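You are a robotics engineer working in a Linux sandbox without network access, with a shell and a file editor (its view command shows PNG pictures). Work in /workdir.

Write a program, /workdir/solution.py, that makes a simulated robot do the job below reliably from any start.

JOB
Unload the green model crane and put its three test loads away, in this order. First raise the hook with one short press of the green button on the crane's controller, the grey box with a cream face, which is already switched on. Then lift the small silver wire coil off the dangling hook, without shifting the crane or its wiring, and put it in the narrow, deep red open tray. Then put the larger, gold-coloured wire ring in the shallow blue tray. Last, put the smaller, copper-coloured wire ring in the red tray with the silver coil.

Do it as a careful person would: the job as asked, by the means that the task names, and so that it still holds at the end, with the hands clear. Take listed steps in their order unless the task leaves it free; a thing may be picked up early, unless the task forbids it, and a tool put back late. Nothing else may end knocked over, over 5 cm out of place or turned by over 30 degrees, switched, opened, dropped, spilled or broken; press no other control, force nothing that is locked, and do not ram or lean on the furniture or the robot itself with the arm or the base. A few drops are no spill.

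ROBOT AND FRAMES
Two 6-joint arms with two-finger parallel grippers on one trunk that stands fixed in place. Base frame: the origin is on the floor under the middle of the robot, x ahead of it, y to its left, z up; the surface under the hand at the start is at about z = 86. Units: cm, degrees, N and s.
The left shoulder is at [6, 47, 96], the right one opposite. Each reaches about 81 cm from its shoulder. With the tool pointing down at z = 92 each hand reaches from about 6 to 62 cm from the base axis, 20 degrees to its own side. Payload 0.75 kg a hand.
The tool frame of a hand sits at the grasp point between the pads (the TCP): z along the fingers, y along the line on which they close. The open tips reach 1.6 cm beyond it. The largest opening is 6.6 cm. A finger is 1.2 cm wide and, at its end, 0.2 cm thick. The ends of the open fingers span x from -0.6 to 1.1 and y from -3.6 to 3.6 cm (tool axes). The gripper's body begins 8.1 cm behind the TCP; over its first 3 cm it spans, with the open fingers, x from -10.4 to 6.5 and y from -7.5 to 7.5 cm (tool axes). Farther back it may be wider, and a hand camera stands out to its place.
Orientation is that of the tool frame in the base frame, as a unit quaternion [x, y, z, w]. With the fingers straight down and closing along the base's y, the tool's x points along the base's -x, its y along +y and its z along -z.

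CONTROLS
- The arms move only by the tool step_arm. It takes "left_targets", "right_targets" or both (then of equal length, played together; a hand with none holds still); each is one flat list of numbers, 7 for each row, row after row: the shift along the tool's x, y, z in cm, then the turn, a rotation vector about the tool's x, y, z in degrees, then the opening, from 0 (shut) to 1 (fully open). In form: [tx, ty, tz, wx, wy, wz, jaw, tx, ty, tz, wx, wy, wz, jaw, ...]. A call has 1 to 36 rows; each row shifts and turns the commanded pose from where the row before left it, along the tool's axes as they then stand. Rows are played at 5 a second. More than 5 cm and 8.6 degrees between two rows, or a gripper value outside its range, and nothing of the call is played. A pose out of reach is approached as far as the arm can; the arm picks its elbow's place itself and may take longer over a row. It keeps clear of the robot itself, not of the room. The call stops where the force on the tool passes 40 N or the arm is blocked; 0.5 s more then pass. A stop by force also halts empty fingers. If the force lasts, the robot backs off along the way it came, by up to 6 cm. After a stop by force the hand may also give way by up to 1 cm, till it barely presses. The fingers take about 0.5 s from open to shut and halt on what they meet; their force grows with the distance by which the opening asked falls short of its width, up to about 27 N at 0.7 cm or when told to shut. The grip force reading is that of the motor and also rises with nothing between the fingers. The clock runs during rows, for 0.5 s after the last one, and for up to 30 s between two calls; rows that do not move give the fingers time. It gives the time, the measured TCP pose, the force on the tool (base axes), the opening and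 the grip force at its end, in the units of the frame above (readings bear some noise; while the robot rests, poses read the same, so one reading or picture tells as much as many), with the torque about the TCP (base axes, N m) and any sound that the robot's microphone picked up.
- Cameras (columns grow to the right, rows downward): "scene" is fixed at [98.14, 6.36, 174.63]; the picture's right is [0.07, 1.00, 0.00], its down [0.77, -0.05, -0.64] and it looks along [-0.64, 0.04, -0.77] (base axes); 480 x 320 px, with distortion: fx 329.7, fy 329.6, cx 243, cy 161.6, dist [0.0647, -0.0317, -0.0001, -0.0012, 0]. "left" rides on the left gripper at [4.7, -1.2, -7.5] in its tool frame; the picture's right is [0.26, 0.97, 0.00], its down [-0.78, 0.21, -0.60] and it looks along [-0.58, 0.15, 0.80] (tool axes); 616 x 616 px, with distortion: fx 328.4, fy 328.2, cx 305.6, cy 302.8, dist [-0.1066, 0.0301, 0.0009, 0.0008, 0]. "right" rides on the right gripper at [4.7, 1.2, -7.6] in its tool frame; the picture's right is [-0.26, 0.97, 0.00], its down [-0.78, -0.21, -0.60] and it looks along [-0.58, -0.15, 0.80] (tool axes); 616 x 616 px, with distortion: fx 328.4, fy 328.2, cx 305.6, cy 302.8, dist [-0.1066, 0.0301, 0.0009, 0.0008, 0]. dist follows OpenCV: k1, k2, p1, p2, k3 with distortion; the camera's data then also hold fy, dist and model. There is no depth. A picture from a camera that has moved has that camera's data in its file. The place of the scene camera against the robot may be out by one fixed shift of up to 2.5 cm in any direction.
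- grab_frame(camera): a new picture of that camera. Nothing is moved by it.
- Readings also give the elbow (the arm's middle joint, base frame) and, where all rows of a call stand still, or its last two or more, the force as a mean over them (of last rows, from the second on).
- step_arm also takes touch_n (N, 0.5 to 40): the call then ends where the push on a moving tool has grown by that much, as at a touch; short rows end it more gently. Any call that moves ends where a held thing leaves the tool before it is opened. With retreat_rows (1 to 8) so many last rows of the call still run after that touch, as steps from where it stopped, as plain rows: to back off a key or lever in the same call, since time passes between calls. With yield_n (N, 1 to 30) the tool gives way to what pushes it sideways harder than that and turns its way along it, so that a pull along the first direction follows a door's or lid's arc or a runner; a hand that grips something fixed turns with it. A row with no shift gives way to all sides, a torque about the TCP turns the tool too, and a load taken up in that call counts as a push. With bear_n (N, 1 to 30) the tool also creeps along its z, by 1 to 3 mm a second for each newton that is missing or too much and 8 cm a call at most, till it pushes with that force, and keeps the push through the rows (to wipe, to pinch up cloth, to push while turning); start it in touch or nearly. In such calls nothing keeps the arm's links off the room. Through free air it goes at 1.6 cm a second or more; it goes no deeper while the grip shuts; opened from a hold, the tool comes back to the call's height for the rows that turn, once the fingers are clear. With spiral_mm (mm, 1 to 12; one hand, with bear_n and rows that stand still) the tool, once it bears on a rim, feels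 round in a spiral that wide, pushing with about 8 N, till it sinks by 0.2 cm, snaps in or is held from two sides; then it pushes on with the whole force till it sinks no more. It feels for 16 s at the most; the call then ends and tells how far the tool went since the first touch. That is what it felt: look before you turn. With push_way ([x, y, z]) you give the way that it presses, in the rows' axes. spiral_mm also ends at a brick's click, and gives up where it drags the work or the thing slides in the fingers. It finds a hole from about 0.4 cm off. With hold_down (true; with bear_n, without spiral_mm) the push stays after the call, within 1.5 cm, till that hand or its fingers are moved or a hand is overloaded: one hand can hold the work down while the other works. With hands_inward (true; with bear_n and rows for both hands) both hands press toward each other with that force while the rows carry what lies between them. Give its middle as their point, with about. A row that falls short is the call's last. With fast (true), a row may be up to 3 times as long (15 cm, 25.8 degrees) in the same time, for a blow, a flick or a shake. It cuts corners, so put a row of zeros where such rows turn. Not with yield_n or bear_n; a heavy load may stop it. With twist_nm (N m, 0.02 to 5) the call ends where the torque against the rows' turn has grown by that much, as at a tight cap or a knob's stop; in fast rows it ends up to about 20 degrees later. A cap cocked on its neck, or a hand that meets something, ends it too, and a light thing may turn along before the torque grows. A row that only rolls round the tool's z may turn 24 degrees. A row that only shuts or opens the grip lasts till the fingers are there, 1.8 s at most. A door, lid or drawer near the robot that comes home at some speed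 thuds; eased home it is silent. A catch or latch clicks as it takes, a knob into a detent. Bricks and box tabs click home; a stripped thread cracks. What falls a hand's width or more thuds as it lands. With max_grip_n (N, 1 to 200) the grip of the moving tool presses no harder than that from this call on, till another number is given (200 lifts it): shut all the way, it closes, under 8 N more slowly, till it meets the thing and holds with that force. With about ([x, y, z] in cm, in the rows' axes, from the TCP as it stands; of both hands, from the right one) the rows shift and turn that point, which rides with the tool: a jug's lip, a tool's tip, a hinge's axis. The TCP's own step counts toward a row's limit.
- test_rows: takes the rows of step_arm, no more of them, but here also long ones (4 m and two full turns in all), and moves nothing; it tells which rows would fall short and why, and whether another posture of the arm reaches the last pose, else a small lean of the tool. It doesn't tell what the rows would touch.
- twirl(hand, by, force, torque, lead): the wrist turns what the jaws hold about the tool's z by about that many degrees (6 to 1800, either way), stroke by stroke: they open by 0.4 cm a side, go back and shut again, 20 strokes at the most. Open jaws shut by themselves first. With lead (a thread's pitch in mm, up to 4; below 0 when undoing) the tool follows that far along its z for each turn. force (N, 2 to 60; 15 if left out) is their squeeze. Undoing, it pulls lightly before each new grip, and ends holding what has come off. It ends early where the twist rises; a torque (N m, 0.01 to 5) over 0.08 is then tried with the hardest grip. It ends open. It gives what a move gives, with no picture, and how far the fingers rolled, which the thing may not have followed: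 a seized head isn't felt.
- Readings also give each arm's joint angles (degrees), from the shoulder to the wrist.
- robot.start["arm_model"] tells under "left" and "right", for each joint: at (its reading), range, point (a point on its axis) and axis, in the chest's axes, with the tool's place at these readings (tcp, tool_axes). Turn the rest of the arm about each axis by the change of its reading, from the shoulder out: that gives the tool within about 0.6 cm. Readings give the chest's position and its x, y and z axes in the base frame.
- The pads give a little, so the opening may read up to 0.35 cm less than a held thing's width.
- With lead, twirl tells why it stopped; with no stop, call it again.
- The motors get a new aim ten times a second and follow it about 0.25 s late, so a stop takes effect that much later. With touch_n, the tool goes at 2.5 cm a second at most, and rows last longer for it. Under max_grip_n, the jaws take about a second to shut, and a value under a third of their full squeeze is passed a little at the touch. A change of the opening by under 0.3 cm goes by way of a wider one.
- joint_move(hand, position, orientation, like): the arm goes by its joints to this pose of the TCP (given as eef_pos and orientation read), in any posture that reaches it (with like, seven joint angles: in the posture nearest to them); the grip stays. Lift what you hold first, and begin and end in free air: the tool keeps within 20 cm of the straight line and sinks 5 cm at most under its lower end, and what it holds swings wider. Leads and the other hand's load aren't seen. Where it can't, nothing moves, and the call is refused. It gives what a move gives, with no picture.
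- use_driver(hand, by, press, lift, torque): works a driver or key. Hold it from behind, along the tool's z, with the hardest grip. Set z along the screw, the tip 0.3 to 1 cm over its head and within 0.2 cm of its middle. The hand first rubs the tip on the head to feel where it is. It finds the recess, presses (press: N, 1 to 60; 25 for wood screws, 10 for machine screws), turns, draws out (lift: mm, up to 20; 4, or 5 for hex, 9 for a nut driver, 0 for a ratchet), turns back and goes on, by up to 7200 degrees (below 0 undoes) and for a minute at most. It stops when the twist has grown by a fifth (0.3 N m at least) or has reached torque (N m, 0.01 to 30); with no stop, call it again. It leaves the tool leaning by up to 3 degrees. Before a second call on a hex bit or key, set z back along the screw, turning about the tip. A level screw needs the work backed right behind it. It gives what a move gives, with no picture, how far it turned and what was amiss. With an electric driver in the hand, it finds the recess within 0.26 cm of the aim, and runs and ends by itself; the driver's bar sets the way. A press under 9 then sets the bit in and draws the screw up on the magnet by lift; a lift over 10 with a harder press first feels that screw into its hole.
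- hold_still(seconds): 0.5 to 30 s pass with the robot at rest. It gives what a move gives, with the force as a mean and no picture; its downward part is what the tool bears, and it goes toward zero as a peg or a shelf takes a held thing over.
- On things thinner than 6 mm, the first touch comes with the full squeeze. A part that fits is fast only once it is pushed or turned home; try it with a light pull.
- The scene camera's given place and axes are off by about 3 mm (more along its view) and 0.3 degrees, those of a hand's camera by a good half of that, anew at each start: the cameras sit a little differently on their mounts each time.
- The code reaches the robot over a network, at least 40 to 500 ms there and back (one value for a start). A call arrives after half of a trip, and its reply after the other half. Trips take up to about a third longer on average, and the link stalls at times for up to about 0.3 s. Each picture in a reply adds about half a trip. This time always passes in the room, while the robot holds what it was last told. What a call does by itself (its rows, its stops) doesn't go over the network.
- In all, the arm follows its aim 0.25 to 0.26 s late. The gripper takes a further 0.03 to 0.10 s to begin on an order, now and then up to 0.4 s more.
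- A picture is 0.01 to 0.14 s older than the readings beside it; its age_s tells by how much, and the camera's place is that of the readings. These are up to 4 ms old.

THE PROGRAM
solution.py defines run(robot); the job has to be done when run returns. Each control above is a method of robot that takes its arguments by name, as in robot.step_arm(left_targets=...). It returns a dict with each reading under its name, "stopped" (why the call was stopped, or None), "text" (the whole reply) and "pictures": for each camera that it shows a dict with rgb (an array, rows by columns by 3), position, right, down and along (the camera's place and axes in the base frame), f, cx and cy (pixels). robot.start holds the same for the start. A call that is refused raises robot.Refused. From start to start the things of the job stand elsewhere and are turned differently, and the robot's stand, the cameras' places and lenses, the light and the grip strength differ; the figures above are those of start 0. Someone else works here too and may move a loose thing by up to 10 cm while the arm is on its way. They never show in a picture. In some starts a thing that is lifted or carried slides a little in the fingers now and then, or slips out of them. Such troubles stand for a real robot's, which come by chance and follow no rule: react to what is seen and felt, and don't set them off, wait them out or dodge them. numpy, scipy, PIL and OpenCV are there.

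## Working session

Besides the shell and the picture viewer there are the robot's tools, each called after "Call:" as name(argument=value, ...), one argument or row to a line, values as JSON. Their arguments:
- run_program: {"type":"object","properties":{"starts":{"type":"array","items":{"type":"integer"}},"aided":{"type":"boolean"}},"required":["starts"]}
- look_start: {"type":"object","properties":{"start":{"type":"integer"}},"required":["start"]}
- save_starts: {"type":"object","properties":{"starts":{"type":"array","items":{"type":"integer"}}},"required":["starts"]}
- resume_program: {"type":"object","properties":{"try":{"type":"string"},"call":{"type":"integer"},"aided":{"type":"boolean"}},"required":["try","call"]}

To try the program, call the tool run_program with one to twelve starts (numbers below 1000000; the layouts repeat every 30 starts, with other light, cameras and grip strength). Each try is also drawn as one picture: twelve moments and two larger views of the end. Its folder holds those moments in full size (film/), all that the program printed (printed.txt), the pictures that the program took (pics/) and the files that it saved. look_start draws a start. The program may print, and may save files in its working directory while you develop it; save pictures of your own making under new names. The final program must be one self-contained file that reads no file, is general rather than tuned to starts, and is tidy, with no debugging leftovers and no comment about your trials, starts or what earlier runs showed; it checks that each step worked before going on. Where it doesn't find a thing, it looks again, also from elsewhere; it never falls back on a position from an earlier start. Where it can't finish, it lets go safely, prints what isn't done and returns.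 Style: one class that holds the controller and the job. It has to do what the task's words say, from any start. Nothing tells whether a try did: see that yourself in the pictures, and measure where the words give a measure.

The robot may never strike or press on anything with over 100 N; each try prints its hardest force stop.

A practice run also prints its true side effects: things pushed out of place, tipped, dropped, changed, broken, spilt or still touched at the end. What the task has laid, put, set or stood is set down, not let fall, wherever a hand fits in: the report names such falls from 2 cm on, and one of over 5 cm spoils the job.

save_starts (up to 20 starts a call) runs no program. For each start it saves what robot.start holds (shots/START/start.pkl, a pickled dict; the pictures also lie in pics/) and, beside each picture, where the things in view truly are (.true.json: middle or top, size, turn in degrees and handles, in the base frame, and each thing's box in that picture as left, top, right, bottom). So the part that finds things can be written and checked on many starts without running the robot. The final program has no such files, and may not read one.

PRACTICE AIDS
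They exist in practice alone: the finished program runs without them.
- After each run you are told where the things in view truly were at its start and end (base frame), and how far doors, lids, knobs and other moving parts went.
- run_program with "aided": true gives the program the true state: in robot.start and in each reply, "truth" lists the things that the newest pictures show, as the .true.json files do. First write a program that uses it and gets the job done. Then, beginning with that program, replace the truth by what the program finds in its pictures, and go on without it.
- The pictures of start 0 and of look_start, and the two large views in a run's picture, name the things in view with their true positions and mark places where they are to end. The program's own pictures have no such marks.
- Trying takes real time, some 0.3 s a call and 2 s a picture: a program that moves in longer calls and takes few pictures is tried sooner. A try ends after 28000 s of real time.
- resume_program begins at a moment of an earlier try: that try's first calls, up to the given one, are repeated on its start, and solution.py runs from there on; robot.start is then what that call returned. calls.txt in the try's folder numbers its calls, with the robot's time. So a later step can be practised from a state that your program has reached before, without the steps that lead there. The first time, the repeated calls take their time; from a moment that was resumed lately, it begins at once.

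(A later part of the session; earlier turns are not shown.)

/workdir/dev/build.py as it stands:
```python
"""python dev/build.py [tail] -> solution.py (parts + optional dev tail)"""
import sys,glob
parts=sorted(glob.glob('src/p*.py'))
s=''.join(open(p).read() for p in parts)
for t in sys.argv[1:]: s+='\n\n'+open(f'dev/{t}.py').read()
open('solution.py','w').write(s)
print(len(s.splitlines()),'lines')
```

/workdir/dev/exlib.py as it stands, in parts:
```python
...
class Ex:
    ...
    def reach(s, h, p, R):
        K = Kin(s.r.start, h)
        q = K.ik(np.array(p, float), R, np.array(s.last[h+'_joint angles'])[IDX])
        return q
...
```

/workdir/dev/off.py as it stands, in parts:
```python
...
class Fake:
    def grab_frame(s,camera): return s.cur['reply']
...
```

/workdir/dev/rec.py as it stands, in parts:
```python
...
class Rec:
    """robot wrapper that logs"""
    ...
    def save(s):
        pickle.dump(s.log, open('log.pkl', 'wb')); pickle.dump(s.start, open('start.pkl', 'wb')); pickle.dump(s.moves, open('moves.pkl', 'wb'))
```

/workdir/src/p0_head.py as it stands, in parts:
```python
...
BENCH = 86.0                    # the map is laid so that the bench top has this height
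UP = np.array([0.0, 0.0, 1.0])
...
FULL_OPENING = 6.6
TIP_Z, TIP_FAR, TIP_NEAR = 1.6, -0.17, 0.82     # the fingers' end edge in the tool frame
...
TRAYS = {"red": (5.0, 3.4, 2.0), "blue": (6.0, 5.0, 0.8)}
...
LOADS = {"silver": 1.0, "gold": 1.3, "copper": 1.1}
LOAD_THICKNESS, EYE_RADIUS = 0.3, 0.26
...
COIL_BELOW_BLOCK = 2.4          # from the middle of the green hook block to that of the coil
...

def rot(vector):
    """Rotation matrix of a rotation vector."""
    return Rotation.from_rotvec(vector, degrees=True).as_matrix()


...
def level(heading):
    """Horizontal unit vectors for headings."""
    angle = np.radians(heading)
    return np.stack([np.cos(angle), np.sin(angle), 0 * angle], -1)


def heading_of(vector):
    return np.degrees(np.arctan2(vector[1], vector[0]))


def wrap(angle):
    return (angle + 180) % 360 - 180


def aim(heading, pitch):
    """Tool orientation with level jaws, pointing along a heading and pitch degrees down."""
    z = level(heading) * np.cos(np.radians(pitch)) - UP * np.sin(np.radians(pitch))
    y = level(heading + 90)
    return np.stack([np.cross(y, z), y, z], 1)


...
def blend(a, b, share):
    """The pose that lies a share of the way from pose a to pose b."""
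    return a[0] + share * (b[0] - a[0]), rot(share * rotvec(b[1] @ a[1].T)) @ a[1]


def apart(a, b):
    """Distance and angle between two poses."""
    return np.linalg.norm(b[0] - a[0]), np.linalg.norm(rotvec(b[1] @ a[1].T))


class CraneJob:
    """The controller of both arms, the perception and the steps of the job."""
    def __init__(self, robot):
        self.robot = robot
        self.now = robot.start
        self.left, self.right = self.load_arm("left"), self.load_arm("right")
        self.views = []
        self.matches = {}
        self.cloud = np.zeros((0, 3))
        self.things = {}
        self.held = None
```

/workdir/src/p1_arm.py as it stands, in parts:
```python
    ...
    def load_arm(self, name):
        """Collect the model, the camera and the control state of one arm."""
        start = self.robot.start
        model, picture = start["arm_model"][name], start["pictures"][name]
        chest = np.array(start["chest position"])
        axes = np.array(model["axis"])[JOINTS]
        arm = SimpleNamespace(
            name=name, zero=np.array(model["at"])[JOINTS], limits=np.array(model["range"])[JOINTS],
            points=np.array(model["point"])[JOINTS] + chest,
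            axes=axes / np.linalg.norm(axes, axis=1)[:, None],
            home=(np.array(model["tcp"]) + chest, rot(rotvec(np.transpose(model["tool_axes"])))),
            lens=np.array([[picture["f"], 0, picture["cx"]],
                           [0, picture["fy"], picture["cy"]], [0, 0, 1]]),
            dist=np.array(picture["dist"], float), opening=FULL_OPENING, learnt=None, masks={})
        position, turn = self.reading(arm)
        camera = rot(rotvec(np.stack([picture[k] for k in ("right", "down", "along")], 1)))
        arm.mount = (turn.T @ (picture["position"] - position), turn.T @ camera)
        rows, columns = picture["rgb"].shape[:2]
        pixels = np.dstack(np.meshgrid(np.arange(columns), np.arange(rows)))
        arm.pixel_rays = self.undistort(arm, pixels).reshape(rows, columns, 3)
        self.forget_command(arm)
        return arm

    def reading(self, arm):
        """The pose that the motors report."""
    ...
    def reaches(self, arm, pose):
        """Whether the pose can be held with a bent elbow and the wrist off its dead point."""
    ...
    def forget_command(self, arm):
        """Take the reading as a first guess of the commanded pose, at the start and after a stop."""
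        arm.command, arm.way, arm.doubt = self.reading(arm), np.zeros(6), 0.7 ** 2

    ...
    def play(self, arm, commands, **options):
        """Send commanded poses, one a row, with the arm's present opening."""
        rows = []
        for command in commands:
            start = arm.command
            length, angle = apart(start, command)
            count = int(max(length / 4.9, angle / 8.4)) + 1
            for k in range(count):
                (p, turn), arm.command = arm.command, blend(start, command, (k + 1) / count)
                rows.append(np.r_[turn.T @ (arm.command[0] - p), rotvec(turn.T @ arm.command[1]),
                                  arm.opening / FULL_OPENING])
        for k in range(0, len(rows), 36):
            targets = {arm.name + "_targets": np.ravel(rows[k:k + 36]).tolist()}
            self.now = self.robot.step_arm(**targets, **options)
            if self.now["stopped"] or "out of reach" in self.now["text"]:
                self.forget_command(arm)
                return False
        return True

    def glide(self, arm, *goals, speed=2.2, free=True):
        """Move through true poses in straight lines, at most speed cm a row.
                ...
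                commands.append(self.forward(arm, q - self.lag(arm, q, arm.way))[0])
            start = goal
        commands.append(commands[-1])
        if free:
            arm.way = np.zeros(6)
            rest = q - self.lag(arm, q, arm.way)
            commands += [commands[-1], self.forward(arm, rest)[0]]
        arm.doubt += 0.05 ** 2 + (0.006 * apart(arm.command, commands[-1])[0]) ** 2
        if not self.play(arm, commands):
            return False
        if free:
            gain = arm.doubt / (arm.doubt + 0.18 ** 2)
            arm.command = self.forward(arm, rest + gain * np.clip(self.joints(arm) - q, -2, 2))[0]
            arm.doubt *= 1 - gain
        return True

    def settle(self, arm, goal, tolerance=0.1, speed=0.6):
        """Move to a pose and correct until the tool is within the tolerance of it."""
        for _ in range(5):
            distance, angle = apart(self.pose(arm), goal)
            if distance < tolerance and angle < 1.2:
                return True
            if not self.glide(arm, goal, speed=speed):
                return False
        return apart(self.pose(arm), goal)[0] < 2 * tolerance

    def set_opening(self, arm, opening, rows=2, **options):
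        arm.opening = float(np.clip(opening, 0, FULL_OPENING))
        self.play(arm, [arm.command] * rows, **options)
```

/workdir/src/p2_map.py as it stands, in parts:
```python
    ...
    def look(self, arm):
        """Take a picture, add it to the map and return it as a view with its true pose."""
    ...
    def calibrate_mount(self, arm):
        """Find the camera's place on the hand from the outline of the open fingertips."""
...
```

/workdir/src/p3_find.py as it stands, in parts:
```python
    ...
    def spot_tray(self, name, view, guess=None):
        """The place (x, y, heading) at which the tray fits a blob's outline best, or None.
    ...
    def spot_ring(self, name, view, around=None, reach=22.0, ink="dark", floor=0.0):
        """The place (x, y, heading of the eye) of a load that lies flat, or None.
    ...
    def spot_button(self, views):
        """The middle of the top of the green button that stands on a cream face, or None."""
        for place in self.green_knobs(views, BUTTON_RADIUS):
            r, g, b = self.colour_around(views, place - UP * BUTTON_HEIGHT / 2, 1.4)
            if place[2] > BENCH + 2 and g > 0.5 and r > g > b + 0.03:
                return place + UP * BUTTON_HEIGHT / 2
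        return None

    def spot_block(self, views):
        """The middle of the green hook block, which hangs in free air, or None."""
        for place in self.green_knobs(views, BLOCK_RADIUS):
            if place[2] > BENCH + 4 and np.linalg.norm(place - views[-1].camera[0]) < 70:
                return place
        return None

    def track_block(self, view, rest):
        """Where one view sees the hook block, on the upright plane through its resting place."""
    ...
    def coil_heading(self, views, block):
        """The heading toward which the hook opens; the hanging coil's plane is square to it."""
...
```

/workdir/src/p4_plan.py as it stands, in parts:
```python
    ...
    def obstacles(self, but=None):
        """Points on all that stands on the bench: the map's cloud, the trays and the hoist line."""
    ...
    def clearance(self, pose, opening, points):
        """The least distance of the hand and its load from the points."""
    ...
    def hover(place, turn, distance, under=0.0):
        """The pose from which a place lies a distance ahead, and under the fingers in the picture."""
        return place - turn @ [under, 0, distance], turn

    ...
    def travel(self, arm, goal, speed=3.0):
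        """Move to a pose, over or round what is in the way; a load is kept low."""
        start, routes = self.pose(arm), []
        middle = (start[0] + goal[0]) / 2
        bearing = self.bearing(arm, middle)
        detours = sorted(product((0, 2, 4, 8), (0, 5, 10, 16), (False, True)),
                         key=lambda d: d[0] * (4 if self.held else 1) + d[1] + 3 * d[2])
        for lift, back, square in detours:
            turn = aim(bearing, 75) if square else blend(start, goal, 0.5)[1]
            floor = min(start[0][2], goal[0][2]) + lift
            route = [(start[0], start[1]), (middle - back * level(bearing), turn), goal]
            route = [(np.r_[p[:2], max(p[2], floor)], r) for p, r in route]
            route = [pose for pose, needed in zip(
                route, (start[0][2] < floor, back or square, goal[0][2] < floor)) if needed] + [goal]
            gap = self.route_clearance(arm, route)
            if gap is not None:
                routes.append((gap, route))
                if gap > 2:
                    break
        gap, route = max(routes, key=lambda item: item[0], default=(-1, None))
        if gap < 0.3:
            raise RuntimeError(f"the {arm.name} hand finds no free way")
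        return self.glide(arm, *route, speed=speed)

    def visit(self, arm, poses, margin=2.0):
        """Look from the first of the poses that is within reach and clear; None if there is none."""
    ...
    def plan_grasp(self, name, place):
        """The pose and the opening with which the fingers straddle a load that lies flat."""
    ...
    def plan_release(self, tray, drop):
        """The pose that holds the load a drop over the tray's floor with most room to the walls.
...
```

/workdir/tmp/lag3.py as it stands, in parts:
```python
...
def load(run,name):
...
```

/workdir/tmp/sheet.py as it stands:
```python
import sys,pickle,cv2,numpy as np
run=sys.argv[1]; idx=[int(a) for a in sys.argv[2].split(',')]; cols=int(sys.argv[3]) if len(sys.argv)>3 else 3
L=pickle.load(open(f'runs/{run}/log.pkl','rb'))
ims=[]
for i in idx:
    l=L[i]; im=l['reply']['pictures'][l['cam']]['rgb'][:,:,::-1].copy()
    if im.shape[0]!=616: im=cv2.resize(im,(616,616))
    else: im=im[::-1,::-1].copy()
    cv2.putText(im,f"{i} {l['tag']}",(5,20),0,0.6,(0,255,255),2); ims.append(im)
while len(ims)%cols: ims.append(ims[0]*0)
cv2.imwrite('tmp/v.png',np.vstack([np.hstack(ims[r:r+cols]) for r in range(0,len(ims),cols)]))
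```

View /workdir/tmp/v.png

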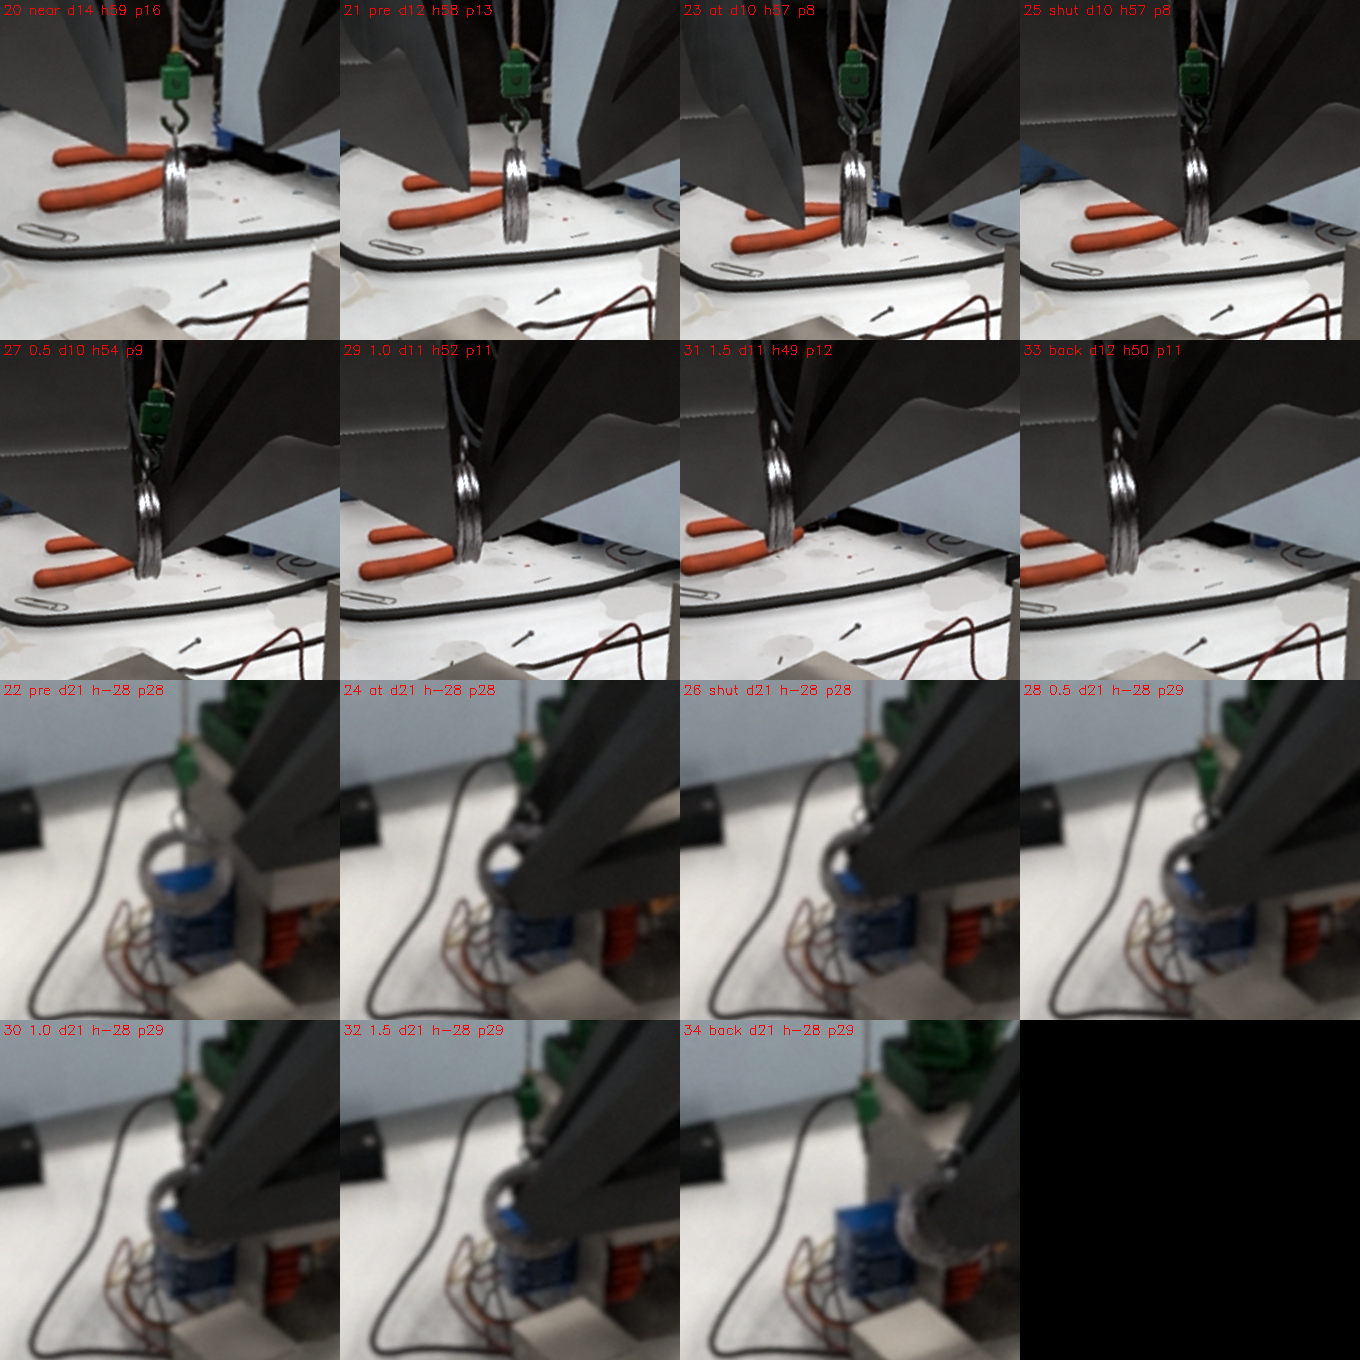

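```bash
cd /workdir; python - <<'EOF'
s=open('src/p1_arm.py').read()
s=s.replace('''                self.forget_command(arm)
                return False
        return True
''','''                self.forget_command(arm)
                raise InterruptedError(self.now["stopped"] or "a pose was out of reach")
''')
s=s.replace('''        if not self.play(arm, commands):
            return False
        if free:''','''        self.play(arm, commands)
        if free:''')
s=s.replace('''            arm.doubt *= 1 - gain
        return True
''','''            arm.doubt *= 1 - gain
''')
a=s.index('    def settle'); b=s.index('    def set_opening')
s=s[:a]+'''    def settle(self, arm, goal, tolerance=0.12, speed=0.6):
        """Move to a pose and correct until the tool is within the tolerance of it."""
        for attempt in range(7):
            distance, angle = apart(self.pose(arm), goal)
            if distance < tolerance * (1 + attempt / 6) and angle < 1.5:
                return
            self.glide(arm, goal, speed=speed)
        if apart(self.pose(arm), goal)[0] > 4 * tolerance:
            raise InterruptedError(f"the {arm.name} hand did not arrive")

'''+s[b:]
s=s.replace('''        """Send commanded poses, one a row, with the arm's present opening."""''','''        """Send commanded poses, one a row; a call that ends early raises InterruptedError."""''')
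open('src/p1_arm.py','w').write(s)

s=open('src/p4_plan.py').read()
s=s.replace("        return self.glide(arm, *route, speed=speed)","        self.glide(arm, *route, speed=speed)")
open('src/p4_plan.py','w').write(s)

s=open('src/p0_head.py').read()
s=s.replace('''

def rot(vector):''','''GRIP_FORCE = 10

# Where the hands look over the bench from: x, y, z, heading and pitch.
STATIONS = {
    "right": [(30, -24, 104, 0, 88), (24, -20, 103, 35, 90), (28, -9, 104, 50, 85),
              (32, -6, 104, 5, 70), (35, -17, 102, 25, 80), (37, -27, 103, 45, 65)],
    "left": [(30, 38, 107, -10, 85), (28, 24, 104, -50, 85), (37, 20, 104, -15, 72),
             (37, 34, 101, -35, 55), (43, 28, 102, -55, 72)]}


def rot(vector):''')
s=s.replace('''        self.held = None
''','''        self.held = None
        self.hook_heading = None
        self.coil_hangs = True
''')
open('src/p0_head.py','w').write(s)
EOF
cat > src/p5_job.py <<'EOF'
    # ---------------------------------------------------------------- searching

    def note(self, *words):
        pass

    @staticmethod
    def station(x, y, z, heading, pitch):
        return np.array([x, y, z], float), aim(heading, pitch)

    def park(self, arm):
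        self.travel(arm, self.station(*STATIONS[arm.name][0]))

    def survey(self):
        """Look over the bench with both hands, which also calibrates the arms and cameras."""
        self.park(self.left)
        for arm in (self.right, self.left):
            self.set_opening(arm, FULL_OPENING)
            for station in STATIONS[arm.name]:
                self.glide(arm, self.station(*station), speed=3.5)
                self.look(arm)
            self.calibrate_mount(arm)
        for name in (*TRAYS, "gold", "copper"):
            places = (self.spot(name, view) for view in self.views[::-1])
            place = next((place for place in places if place is not None), None)
            if place is not None:
                self.things[name] = place

    def sweep(self, arm):
        """Yield views of the whole bench within an arm's reach."""
        side = np.sign(arm.points[1][1])
        for (x, y), heading in product(((34, 14), (30, 0), (24, -10), (42, 6), (42, 26), (26, 34), (20, 12)),
                                       (20, -25)):
            position = np.array([x, side * y, BENCH + 18])
            view = self.visit(arm, [(position, aim(self.bearing(arm, position) + heading, pitch))
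                                    for pitch in (88, 75, 62)])
            if view:
                yield view

    def spot(self, name, view):
        return self.spot_tray(name, view) if name in TRAYS else self.spot_ring(name, view)

    def look_down(self, place, distance, heading=0):
        """Look at a place on the bench with the right hand, from about straight above it."""
        target = np.r_[place[:2], BENCH]
        bearing = self.bearing(self.right, target) + heading
        return self.visit(self.right, [self.hover(target, aim(bearing + turn, pitch), far, 0.25 * far + 1.5)
                                       for pitch in (88, 76, 64, 52) for far in (distance, distance + 4)
                                       for turn in (0, 35, -35)])

    def views_of(self, name):
        """Yield views of where a thing was last, then of its surroundings, then of the bench."""
        last = self.things.get(name)
        if last is not None:
            looks = [((0, 0), 7, 0), ((0, 0), 14, 60), ((0, 0), 14, -60)]
            looks += [(7 * level(heading)[:2], 12, heading / 4) for heading in (0, 90, 180, -90)]
            for shift, distance, heading in looks:
                view = self.look_down(last[:2] + shift, distance, heading)
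                if view:
                    yield view
        yield from self.sweep(self.right)

    def locate(self, name):
        """Find a tray or a load that lies on the bench, and measure its place from close by."""
        for view in self.views_of(name):
            place = self.spot(name, view)
            if place is not None:
                self.things[name] = place
                if np.linalg.norm(np.r_[place[:2], BENCH] - view.camera[0]) > 19:
                    view = self.look_down(place, 7)
                    closer = self.spot(name, view) if view else None
                    self.things[name] = place if closer is None else closer
                self.note("located", name, self.things[name])
                return self.things[name]
        raise RuntimeError(f"the {name} {'tray' if name in TRAYS else 'load'} is nowhere to be seen")

    def first_sight(self, arm, spot, name):
        """A rough place of the button or the hook block, from more views if need be."""
        place, more = spot(self.views), self.sweep(arm)
        while place is None:
            if next(more, None) is None:
                raise RuntimeError(f"the {name} is nowhere to be seen")
            place = spot(self.views[-6:])
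        return place

    # ---------------------------------------------------------------- the crane

    def study_hook(self):
        """Measure the hook's place and the way it opens, from several sides and close by."""
        arm, views = self.right, []
        if "block" not in self.things:
            self.things["block"] = self.first_sight(arm, self.spot_block, "crane's hook")
        self.set_opening(arm, 3.5)
        bearing = self.bearing(arm, self.things["block"])
        for turns in ((-32, -12, 24, 6), (-24, 32, 14, -4)):
            for turn in turns:
                view = self.visit(arm, [self.hover(self.things["block"] - UP, aim(bearing + turn, 40), far)
                                        for far in (9, 11, 13, 16)])
                views += [view] if view else []
            block = self.spot_block(views) if len(views) >= 3 else None
            if block is not None:
                self.things["block"], self.hook_heading = block, self.coil_heading(views, block)
                self.note("hook", block, self.hook_heading, self.debug[1])
                return
        raise RuntimeError("the crane's hook cannot be made out")

    def aim_at_button(self):
        """Measure the green button from close by; return the pose that just touches it."""
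        arm = self.left
        button = self.first_sight(arm, self.spot_button, "green button")
        for _ in range(3):
            self.set_opening(arm, FULL_OPENING)
            bearing = self.bearing(arm, button)
            pitch = next((pitch for pitch in (75, 68, 60, 52, 45) if all(
                self.reaches(arm, (button + lift * UP, aim(bearing, pitch))) for lift in (0, 5))), None)
            if pitch is None:
                raise RuntimeError("the green button is out of reach")
            views = [self.visit(arm, [self.hover(button, aim(bearing + turn, pitch - 5), far)
                                      for far in (7, 10)]) for turn in (25, -25)]
            self.set_opening(arm, 0, rows=3)
            views.append(self.visit(arm, [self.hover(button, aim(bearing, pitch), 5.5, 1.5)]))
            found = self.spot_button([view for view in views if view])
            if found is not None and np.linalg.norm(found - button) < 1.5:
                turn = aim(bearing, pitch)
                return found - turn @ [TIP_NEAR, 0, TIP_Z] - 0.15 * level(bearing), turn
            if found is None:
                self.set_opening(arm, FULL_OPENING)
                self.views_before = len(self.views)
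                found = self.first_sight(arm, lambda views: self.spot_button(views[-3:]), "green button")
            button = found
        raise RuntimeError("the green button cannot be made out")

    def block_height(self):
        """The height of the hook block, as the resting right camera sees it."""
        for _ in range(3):
            block = self.track_block(self.look(self.right), self.things["block"])
            if block is not None:
                return block[2]
        raise RuntimeError("the hook block is hidden")

    def raise_hook(self):
        """Press the green button once; only a press that moved nothing is repeated, deeper."""
        arm = self.left
        self.study_hook()
        before = self.block_height()
        for overshoot in (1.6, 2.1, 2.6):
            position, turn = self.aim_at_button()
            self.settle(arm, (position + 1.6 * UP, turn), 0.2)
            self.glide(arm, (position + 0.7 * UP, turn), speed=0.4, free=False)
            start, lean = arm.command
            pressed = (start + position - self.pose(arm)[0] - overshoot * UP, lean)
            self.play(arm, [blend(arm.command, pressed, 0.5)] + [pressed] * 3 + [(start + 3 * UP, lean)] * 4)
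            self.glide(arm, (position + 5 * UP, turn))
            rise = self.block_height() - before
            self.note("rise", rise)
            if rise > 0.15:
                self.things["block"][2] += rise
                return
        raise RuntimeError("the hook does not rise")

    def watch_hook(self):
        """Park the left camera where it sees the hook; return where it sees the block rest."""
        arm, block = self.left, self.things["block"]
        self.set_opening(arm, 5)
        for turn, pitch in ((10, 40), (0, 50), (22, 45), (-12, 40)):
            view = self.visit(arm, [self.hover(block - UP, aim(self.bearing(arm, block) + turn, pitch), far)
                                    for far in (12, 15, 18)])
            rest = self.track_block(view, block) if view else None
            if rest is not None:
                return rest
        raise RuntimeError("the left camera cannot see the hook")

    def pinch_coil(self):
        """Close the right fingers on the flat faces of the hanging coil."""
        arm, points = self.right, self.obstacles(but="block")
        coil = self.things["block"] - COIL_BELOW_BLOCK * UP
        middle = np.array([0.03, 0, TIP_Z - 0.1])
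        bearing = self.bearing(arm, coil)
        along = bearing + wrap(2 * (self.hook_heading + 90 - bearing)) / 2
        self.set_opening(arm, 2.0)
        for twist, pitch in product(range(0, 49, 6), (38, 44)):
            turn = aim(along + twist * np.sign(bearing - along), pitch)
            pose = (coil - turn @ middle, turn)
            if self.reaches(arm, (pose[0] + UP, turn)) and self.clearance(pose, 2.0, points) > 0.5:
                break
        else:
            raise RuntimeError("the coil is out of reach")
        self.travel(arm, self.hover(*pose, 4.5))
        block = self.track_block(self.look(arm), self.things["block"])
        if block is None or np.linalg.norm(block - self.things["block"]) > 0.7:
            raise InterruptedError("the hook is not where it was")
        pose = (block - COIL_BELOW_BLOCK * UP - turn @ middle, turn)
        self.settle(arm, self.hover(*pose, 1.9), 0.2)
        self.settle(arm, pose, 0.15, speed=0.5)
        self.set_opening(arm, 0, rows=6, max_grip_n=GRIP_FORCE)
        position, turn = self.pose(arm)
        middle = (block - COIL_BELOW_BLOCK * UP - position) @ turn * [1, 0, 1]
        eye = UP @ turn * [1, 0, 1]
        self.held = SimpleNamespace(name="silver", middle=middle, eye=eye / np.linalg.norm(eye),
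                                    normal=np.array([0.0, 1, 0]), width=LOAD_THICKNESS, release=1.3)
        self.check_grip()

    def unhook(self):
        """Lift the coil's eye sideways over the hook's tip, and see that the hook stays behind."""
        arm = self.right
        rest = self.watch_hook()
        self.pinch_coil()
        position, turn = self.pose(arm)
        side = turn[:, 1] * np.sign(turn[:, 1] @ level(self.hook_heading))
        back = -level(heading_of(turn[:, 2]))
        for shift, lift in ((1.5, 0.9), (1.5, 1.3), (-1.5, 0.9)):
            off = position + shift * side + lift * UP
            self.glide(arm, (off, turn), speed=0.15, free=False)
            self.glide(arm, (off + 1.2 * back, turn), speed=0.3)
            block = self.track_block(self.look(self.left), self.things["block"])
            self.note("unhook", None if block is None else block - rest)
            if block is not None and np.linalg.norm((block - rest)[:2]) < 0.5:
                self.coil_hangs = False
                self.check_grip()
                self.glide(arm, (off + 4 * back, turn), speed=1.0)
                return
            self.glide(arm, (off, turn), (position, turn), speed=0.3)
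        raise RuntimeError("the coil does not come off the hook")

    # ---------------------------------------------------------------- the loads

    def check_grip(self):
        """Raise InterruptedError unless the fingers stand as wide as the held load is."""
        held, width = self.held, self.width(self.right)
        self.note("grip", held.name, width)
        if not max(0.12, held.width - 0.55) < width < held.width + 0.5:
            raise InterruptedError(f"the {held.name} load is not in the fingers")

    def pick(self, name):
        """Grip a load that lies flat across its diameter, with the fingertips on the bench."""
        arm = self.right
        place = self.locate(name)
        for _ in range(4):
            (position, turn), opening = self.plan_grasp(name, place)
            self.set_opening(arm, opening)
            self.travel(arm, (position + 3 * UP, turn))
            seen = self.spot_ring(name, self.look(arm), place, 4.0)
            self.note("pick", name, place, seen, opening)
            if seen is not None and np.linalg.norm(seen[:2] - place[:2]) < 0.6:
                break
            place = self.things[name] = self.locate(name) if seen is None else seen
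        else:
            raise InterruptedError(f"the {name} load does not keep still")
        position = position + np.r_[seen[:2] - place[:2], 0]
        self.settle(arm, (position + 0.8 * UP, turn))
        self.glide(arm, (position - 0.35 * UP, turn), speed=0.3, free=False)
        self.note("touch", self.pose(arm)[0] - position)
        self.set_opening(arm, 0, rows=6, max_grip_n=GRIP_FORCE)
        at, turn = self.pose(arm)
        middle = np.r_[seen[:2] - at[:2], BENCH + LOAD_THICKNESS / 2 - position[2]] @ turn * [1, 0, 1]
        self.held = SimpleNamespace(name=name, middle=middle, eye=level(place[2]) @ turn, normal=UP @ turn,
                                    width=2 * LOADS[name], release=2 * LOADS[name] + 0.5)
        self.check_grip()
        self.glide(arm, (at + 3.3 * UP, turn), speed=0.8)
        self.check_grip()

    def put(self, tray):
        """Carry the held load over a tray, lower it to the floor and let go."""
        arm, drop = self.right, 0.65 if self.held.name == "copper" else 0.15
        for _ in range(5):
            if tray not in self.things:
                self.locate(tray)
            position, turn = self.plan_release(tray, drop)
            self.travel(arm, (position + (3.2 - drop) * UP, turn), speed=2.2)
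            self.check_grip()
            place, seen = self.things[tray], self.spot_tray(tray, self.look(arm), self.things[tray])
            self.note("tray", place, seen)
            if seen is None:
                self.locate(tray)
                continue
            self.things[tray] = seen
            if np.linalg.norm(seen[:2] - place[:2]) < 0.6 and abs(seen[2] - place[2]) < 4:
                break
        else:
            raise InterruptedError(f"the {tray} tray does not keep still")
        position = position + np.r_[seen[:2] - place[:2], 0]
        self.settle(arm, (position + (TRAYS[tray][2] + 0.5 - drop) * UP, turn))
        self.settle(arm, (position, turn), 0.16, speed=0.4)
        self.check_grip()
        self.note("release at", self.pose(arm)[0] - position)
        self.look(arm)
        self.set_opening(arm, self.held.release, rows=4)
        self.held = None
        self.glide(arm, (position + 3.5 * UP, turn), speed=0.5)

    def lies_in(self, name, tray):
        """Whether the load shows on the floor of the tray."""
        self.set_opening(self.right, 5)
        self.locate(tray)
        return True

    def stow(self, name, tray):
        """Bring a load into its tray; after a slip or a stop, find it again and go on."""
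        for _ in range(5):
            try:
                if self.coil_hangs:
                    self.unhook()
                    self.park(self.left)
                else:
                    self.pick(name)
                self.put(tray)
            except InterruptedError as trouble:
                print(f"{trouble}; looking again")
                raise RuntimeError("stop")
            if self.lies_in(name, tray):
                return
        raise RuntimeError("too many attempts failed")

    def run(self):
        self.survey()
        self.raise_hook()
        self.stow("silver", "red")
        self.stow("gold", "blue")
        self.stow("copper", "red")
        self.park(self.right)
EOF
cat > dev/ex8.py <<'EOF'
def run(robot):
    r = Rec(robot); J = CraneJob(r)
    f = open('notes.txt', 'w')
    def note(*w):
        r.tag = str(w[0]); print('%.0f' % r.last['time_s'], len(r.log), *w, file=f, flush=True)
    J.note = note
    try:
        J.run()
    except Exception:
        traceback.print_exc(file=f); print(traceback.format_exc().splitlines()[-1])
        for c in ('left', 'right'): r.grab_frame(c)
    f.close(); r.save()
EOF
python dev/build.py rec ex8
```

```text
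1311 lines
```

Call:
run_program(
  starts=[1,10],
  aided=true,
)

```text
start 1: the program ran to its end; ended at 186 s after 105 calls; force stops 0; side effects: brass coil is still touched; picture: runs/011_start1/film.png
truly, at the start (base frame, cm): hook up button middle [54.2, 15.0, 90.3], slid to -0.0 (shut 0.0, open 0.3); solder coil middle [62.3, -5.5, 91.7], turned -118.0 degrees; small red tray middle [35.0, -11.0, 87.0], turned -133.0 degrees; brass wire coil middle [42.7, -22.0, 86.2], turned -90.0 degrees; blue load tray middle [32.1, -2.8, 86.4], turned 163.0 degrees; copper wire coil middle [47.7, -12.0, 86.2], turned -90.0 degrees; blue shop towel middle [37.3, 61.3, 86.1]; crane controller plug middle [55.3, 69.0, 90.3], turned -90.0 degrees; crane controller cord middle [51.7, 50.1, 87.0]; hoist line middle [62.3, -5.5, 96.3], slid to 0.0 (shut -4.4, open 6.9); soldering iron rest middle [67.1, 54.0, 88.3], turned -90.0 degrees; crane hook middle [62.3, -5.5, 93.7], turned to -0.0 degrees (shut -100.0, open 100.0); connector box middle [60.2, -5.9, 88.0], turned -85.0 degrees; soldering iron middle [67.6, 54.0, 89.7], turned 180.0 degrees; control cable middle [56.7, 2.3, 86.3]; solder reel middle [73.0, 66.0, 87.4], turned -90.0 degrees
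truly, at the end (base frame, cm): hook up button middle [54.2, 15.0, 90.3], slid to -0.0 (shut 0.0, open 0.3); solder coil middle [35.3, -11.0, 86.6], turned -81.0 degrees; small red tray middle [35.0, -11.0, 87.0], turned -133.0 degrees; brass wire coil middle [33.1, -0.5, 91.7], turned -65.0 degrees; blue load tray middle [32.1, -2.8, 86.4], turned 163.0 degrees; copper wire coil middle [47.7, -12.0, 86.2], turned -90.0 degrees; hook down button middle [54.2, 12.0, 90.3], slid to -0.0 (shut 0.0, open 0.3); control cable middle [56.7, 2.3, 86.3]; speed dial middle [57.7, 12.5, 90.7], turned to -0.0 degrees (shut -60.0, open 60.0); connector box middle [60.2, -5.9, 88.0], turned -85.0 degrees; swing right button middle [54.2, 19.4, 90.3], slid to -0.0 (shut 0.0, open 0.3); crane controller middle [55.8, 17.2, 88.0], turned -90.0 degrees; driver board middle [62.2, -3.1, 87.0], turned -90.0 degrees; swing left button middle [54.2, 22.4, 90.3], slid to -0.0 (shut 0.0, open 0.3); crane controller cord middle [51.7, 50.1, 87.0]; blue shop towel middle [37.3, 61.3, 86.1]
truly, parts that move: hook up button slides from 0 (shut) to 3 (open) mm: -0 at the start, -0 to -0 on the way, -0 at the end; hoist line slides from -44 (shut) to 69 (open) mm: 0 at the start, -11.7 to 0 on the way, -11.7 at the end; crane hook turns from -100 (shut) to 100 (open) degrees: -0 at the start, -0.5 to 3.5 on the way, 3.5 at the end; swing left button slides from 0 (shut) to 3 (open) mm: -0 at the start, -0 to -0 on the way, -0 at the end; swing right button slides from 0 (shut) to 3 (open) mm: -0 at the start, -0 to -0 on the way, -0 at the end; crane power switch turns from -12 (shut) to 12 (open) degrees: 12 at the start, 12 to 12 on the way, 12 at the end; hook down button slides from 0 (shut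) to 3 (open) mm: -0 at the start, -0 to -0 on the way, -0 at the end; speed dial turns from -60 (shut) to 60 (open) degrees: -0 at the start, -0 to -0 on the way, -0 at the end
the blue tray does not keep still; looking again
RuntimeError: stop

start 10: the program ran to its end; ended at 192 s after 107 calls; force stops 0; side effects: brass coil is still touched; picture: runs/011_start10/film.png
truly, at the start (base frame, cm): hook up button middle [54.2, 10.0, 90.3], slid to -0.0 (shut 0.0, open 0.3); solder coil middle [62.3, -10.5, 91.7], turned -118.0 degrees; small red tray middle [35.7, 5.0, 87.0], turned -120.0 degrees; brass wire coil middle [42.7, -27.0, 86.2], turned -90.0 degrees; blue load tray middle [31.4, -9.3, 86.4], turned -20.0 degrees; copper wire coil middle [47.7, -17.0, 86.2], turned -90.0 degrees; blue shop towel middle [37.3, 56.3, 86.1]; crane controller plug middle [55.3, 64.0, 90.3], turned -90.0 degrees; crane controller cord middle [51.7, 45.1, 87.0]; hoist line middle [62.3, -10.5, 96.3], slid to 0.0 (shut -4.4, open 6.9); crane hook middle [62.3, -10.5, 93.7], turned to -0.0 degrees (shut -100.0, open 100.0); connector box middle [60.2, -10.9, 88.0], turned -85.0 degrees; control cable middle [56.7, -2.7, 86.3]; hook down button middle [54.2, 7.0, 90.3], slid to -0.0 (shut 0.0, open 0.3); steel rule middle [62.3, -21.7, 86.0], turned -77.0 degrees; crane boom middle [67.0, -15.4, 95.2], turned to -0.0 degrees (shut 0.0, open 360.0)
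truly, at the end (base frame, cm): hook up button middle [54.2, 10.0, 90.3], slid to -0.0 (shut 0.0, open 0.3); small red tray middle [35.7, 5.0, 87.0], turned -120.0 degrees; brass wire coil middle [32.6, -7.1, 91.6], turned -80.0 degrees; blue load tray middle [31.4, -9.3, 86.4], turned -20.0 degrees; copper wire coil middle [47.7, -17.0, 86.2], turned -90.0 degrees; control cable middle [56.7, -2.7, 86.3]; hook down button middle [54.2, 7.0, 90.3], slid to -0.0 (shut 0.0, open 0.3); connector box middle [60.2, -10.9, 88.0], turned -85.0 degrees; speed dial middle [57.7, 7.5, 90.7], turned to -0.0 degrees (shut -60.0, open 60.0); blue shop towel middle [37.3, 56.3, 86.1]; driver board middle [62.2, -8.1, 87.0], turned -90.0 degrees; crane controller cord middle [51.7, 45.1, 87.0]; crane controller middle [55.8, 12.2, 88.0], turned -90.0 degrees; swing right button middle [54.2, 14.4, 90.3], slid to -0.0 (shut 0.0, open 0.3); swing left button middle [54.2, 17.4, 90.3], slid to -0.0 (shut 0.0, open 0.3); steel rule middle [62.3, -21.7, 86.0], turned -77.0 degrees
truly, parts that move: hook up button slides from 0 (shut) to 3 (open) mm: -0 at the start, -0 to -0 on the way, -0 at the end; hoist line slides from -44 (shut) to 69 (open) mm: 0 at the start, -10.7 to 0 on the way, -10.7 at the end; crane hook turns from -100 (shut) to 100 (open) degrees: -0 at the start, -0.9 to -0 on the way, -0.9 at the end; hook down button slides from 0 (shut) to 3 (open) mm: -0 at the start, -0 to -0 on the way, -0 at the end; crane boom turns from 0 (shut) to 360 (open) degrees: -0 at the start, -0 to -0 on the way, -0 at the end; swing left button slides from 0 (shut) to 3 (open) mm: -0 at the start, -0 to -0 on the way, -0 at the end; swing right button slides from 0 (shut) to 3 (open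) mm: -0 at the start, -0 to -0 on the way, -0 at the end; crane power switch turns from -12 (shut) to 12 (open) degrees: 12 at the start, 12 to 12 on the way, 12 at the end
the blue tray does not keep still; looking again
RuntimeError: stop
```

```bash
cd /workdir; cat runs/011_start1/notes.txt | head -30; head -22 runs/011_start10/notes.txt; python - <<'EOF'
import pickle
L=pickle.load(open('runs/011_start1/log.pkl','rb'));print([(i,l['tag'],l['cam'][0]) for i,l in enumerate(L)][20:])
EOF
python tmp/sheet.py 011_start1 24,25,26,27,28,29 3
```

```text
59 15 hook [61.59 -5.44 93.81] 153.85834611114637 [np.float64(0.03436735047750132), np.float64(0.5205741412738455)]
82 20 rise 1.170296731282022
100 22 grip silver 0.33
107 23 unhook [-0.02 -0.03  0.07]
107 23 grip silver 0.33
115 23 release 0.1807325599605505 [ 33.95 -11.    88.55] [12.32 15.76  0.  ]
120 23 grip silver 0.33
120 24 tray [ 34.21 -10.89 136.88] [ 34.33 -10.83 137.11]
128 24 grip silver 0.33
128 24 release at [-0.01  0.12  0.12]
137 26 located red [ 34.31 -10.86 137.  ]
141 27 located gold [ 42.22 -21.83 180.  ]
145 28 pick gold [ 42.22 -21.83 180.  ] [ 42.22 -21.91 180.  ] 4.0
150 28 touch [-0.01  0.11 -0.07]
154 28 grip gold 2.45
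156 28 grip gold 2.45
156 28 release 0.8262591059639153 [31.6  -2.24 87.91] [ 0. -0.  6.]
162 28 grip gold 2.45
162 29 tray [ 31.43  -2.67 162.57] None
164 30 located blue [ 31.31  -2.68 162.88]
164 30 release 0.8248273081113768 [31.48 -2.25 87.91] [0. 0. 6.]
167 30 grip gold 2.45
167 31 tray [ 31.31  -2.68 162.88] None
170 32 located blue [ 31.35  -2.68 162.86]
170 32 release 0.8246253634064291 [31.52 -2.25 87.91] [0. 0. 6.]
172 32 grip gold 2.45
172 33 tray [ 31.35  -2.68 162.86] None
175 34 located blue [ 31.27  -2.67 162.92]
175 34 release 0.8248289735471599 [31.44 -2.24 87.91] [-0. -0.  6.]
177 34 grip gold 2.45
58 15 hook [ 61.62 -10.04  93.82] 154.16797009079198 [np.float64(0.2803203790518325), np.float64(0.600495711999304)]
82 20 rise 1.111424286496998
100 22 grip silver 0.33
107 23 unhook [-0.06 -0.08  0.09]
107 23 grip silver 0.33
115 23 release 0.3115056276390995 [34.8   5.82 88.66] [  2.12 -22.93  -8.35]
122 23 grip silver 0.33
122 24 tray [ 34.81   6.08 150.24] [ 35.19   5.5  150.73]
122 24 release 0.29668209258573164 [35.18  5.23 88.66] [  1.89 -22.95  -8.35]
124 24 grip silver 0.33
124 25 tray [ 35.19   5.5  150.73] [ 35.17   5.48 150.55]
133 25 grip silver 0.33
133 25 release at [ 0.   -0.02  0.26]
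142 27 located red [ 35.21   5.43 149.76]
147 28 located gold [ 42.75 -26.52 180.  ]
152 29 pick gold [ 42.75 -26.52 180.  ] [ 42.75 -26.52 180.  ] 4.0
157 29 touch [-0.01  0.04 -0.01]
161 29 grip gold 2.46
164 29 grip gold 2.46
164 29 release 0.8229301414173604 [30.61 -8.78 87.91] [0. 0. 6.]
169 29 grip gold 2.41
169 30 tray [ 30.44  -9.15 160.08] None
[(20, 'rise', 'l'), (21, 'rise', 'r'), (22, 'grip', 'l'), (23, 'grip', 'r'), (24, 'release at', 'r'), (25, 'release at', 'r'), (26, 'located', 'r'), (27, 'located', 'r'), (28, 'grip', 'r'), (29, 'tray', 'r'), (30, 'grip', 'r'), (31, 'tray', 'r'), (32, 'grip', 'r'), (33, 'tray', 'r'), (34, 'grip', 'r'), (35, 'tray', 'r'), (36, 'grip', 'r'), (37, 'tray', 'r'), (38, 'located', 'l'), (39, 'located', 'r')]
```

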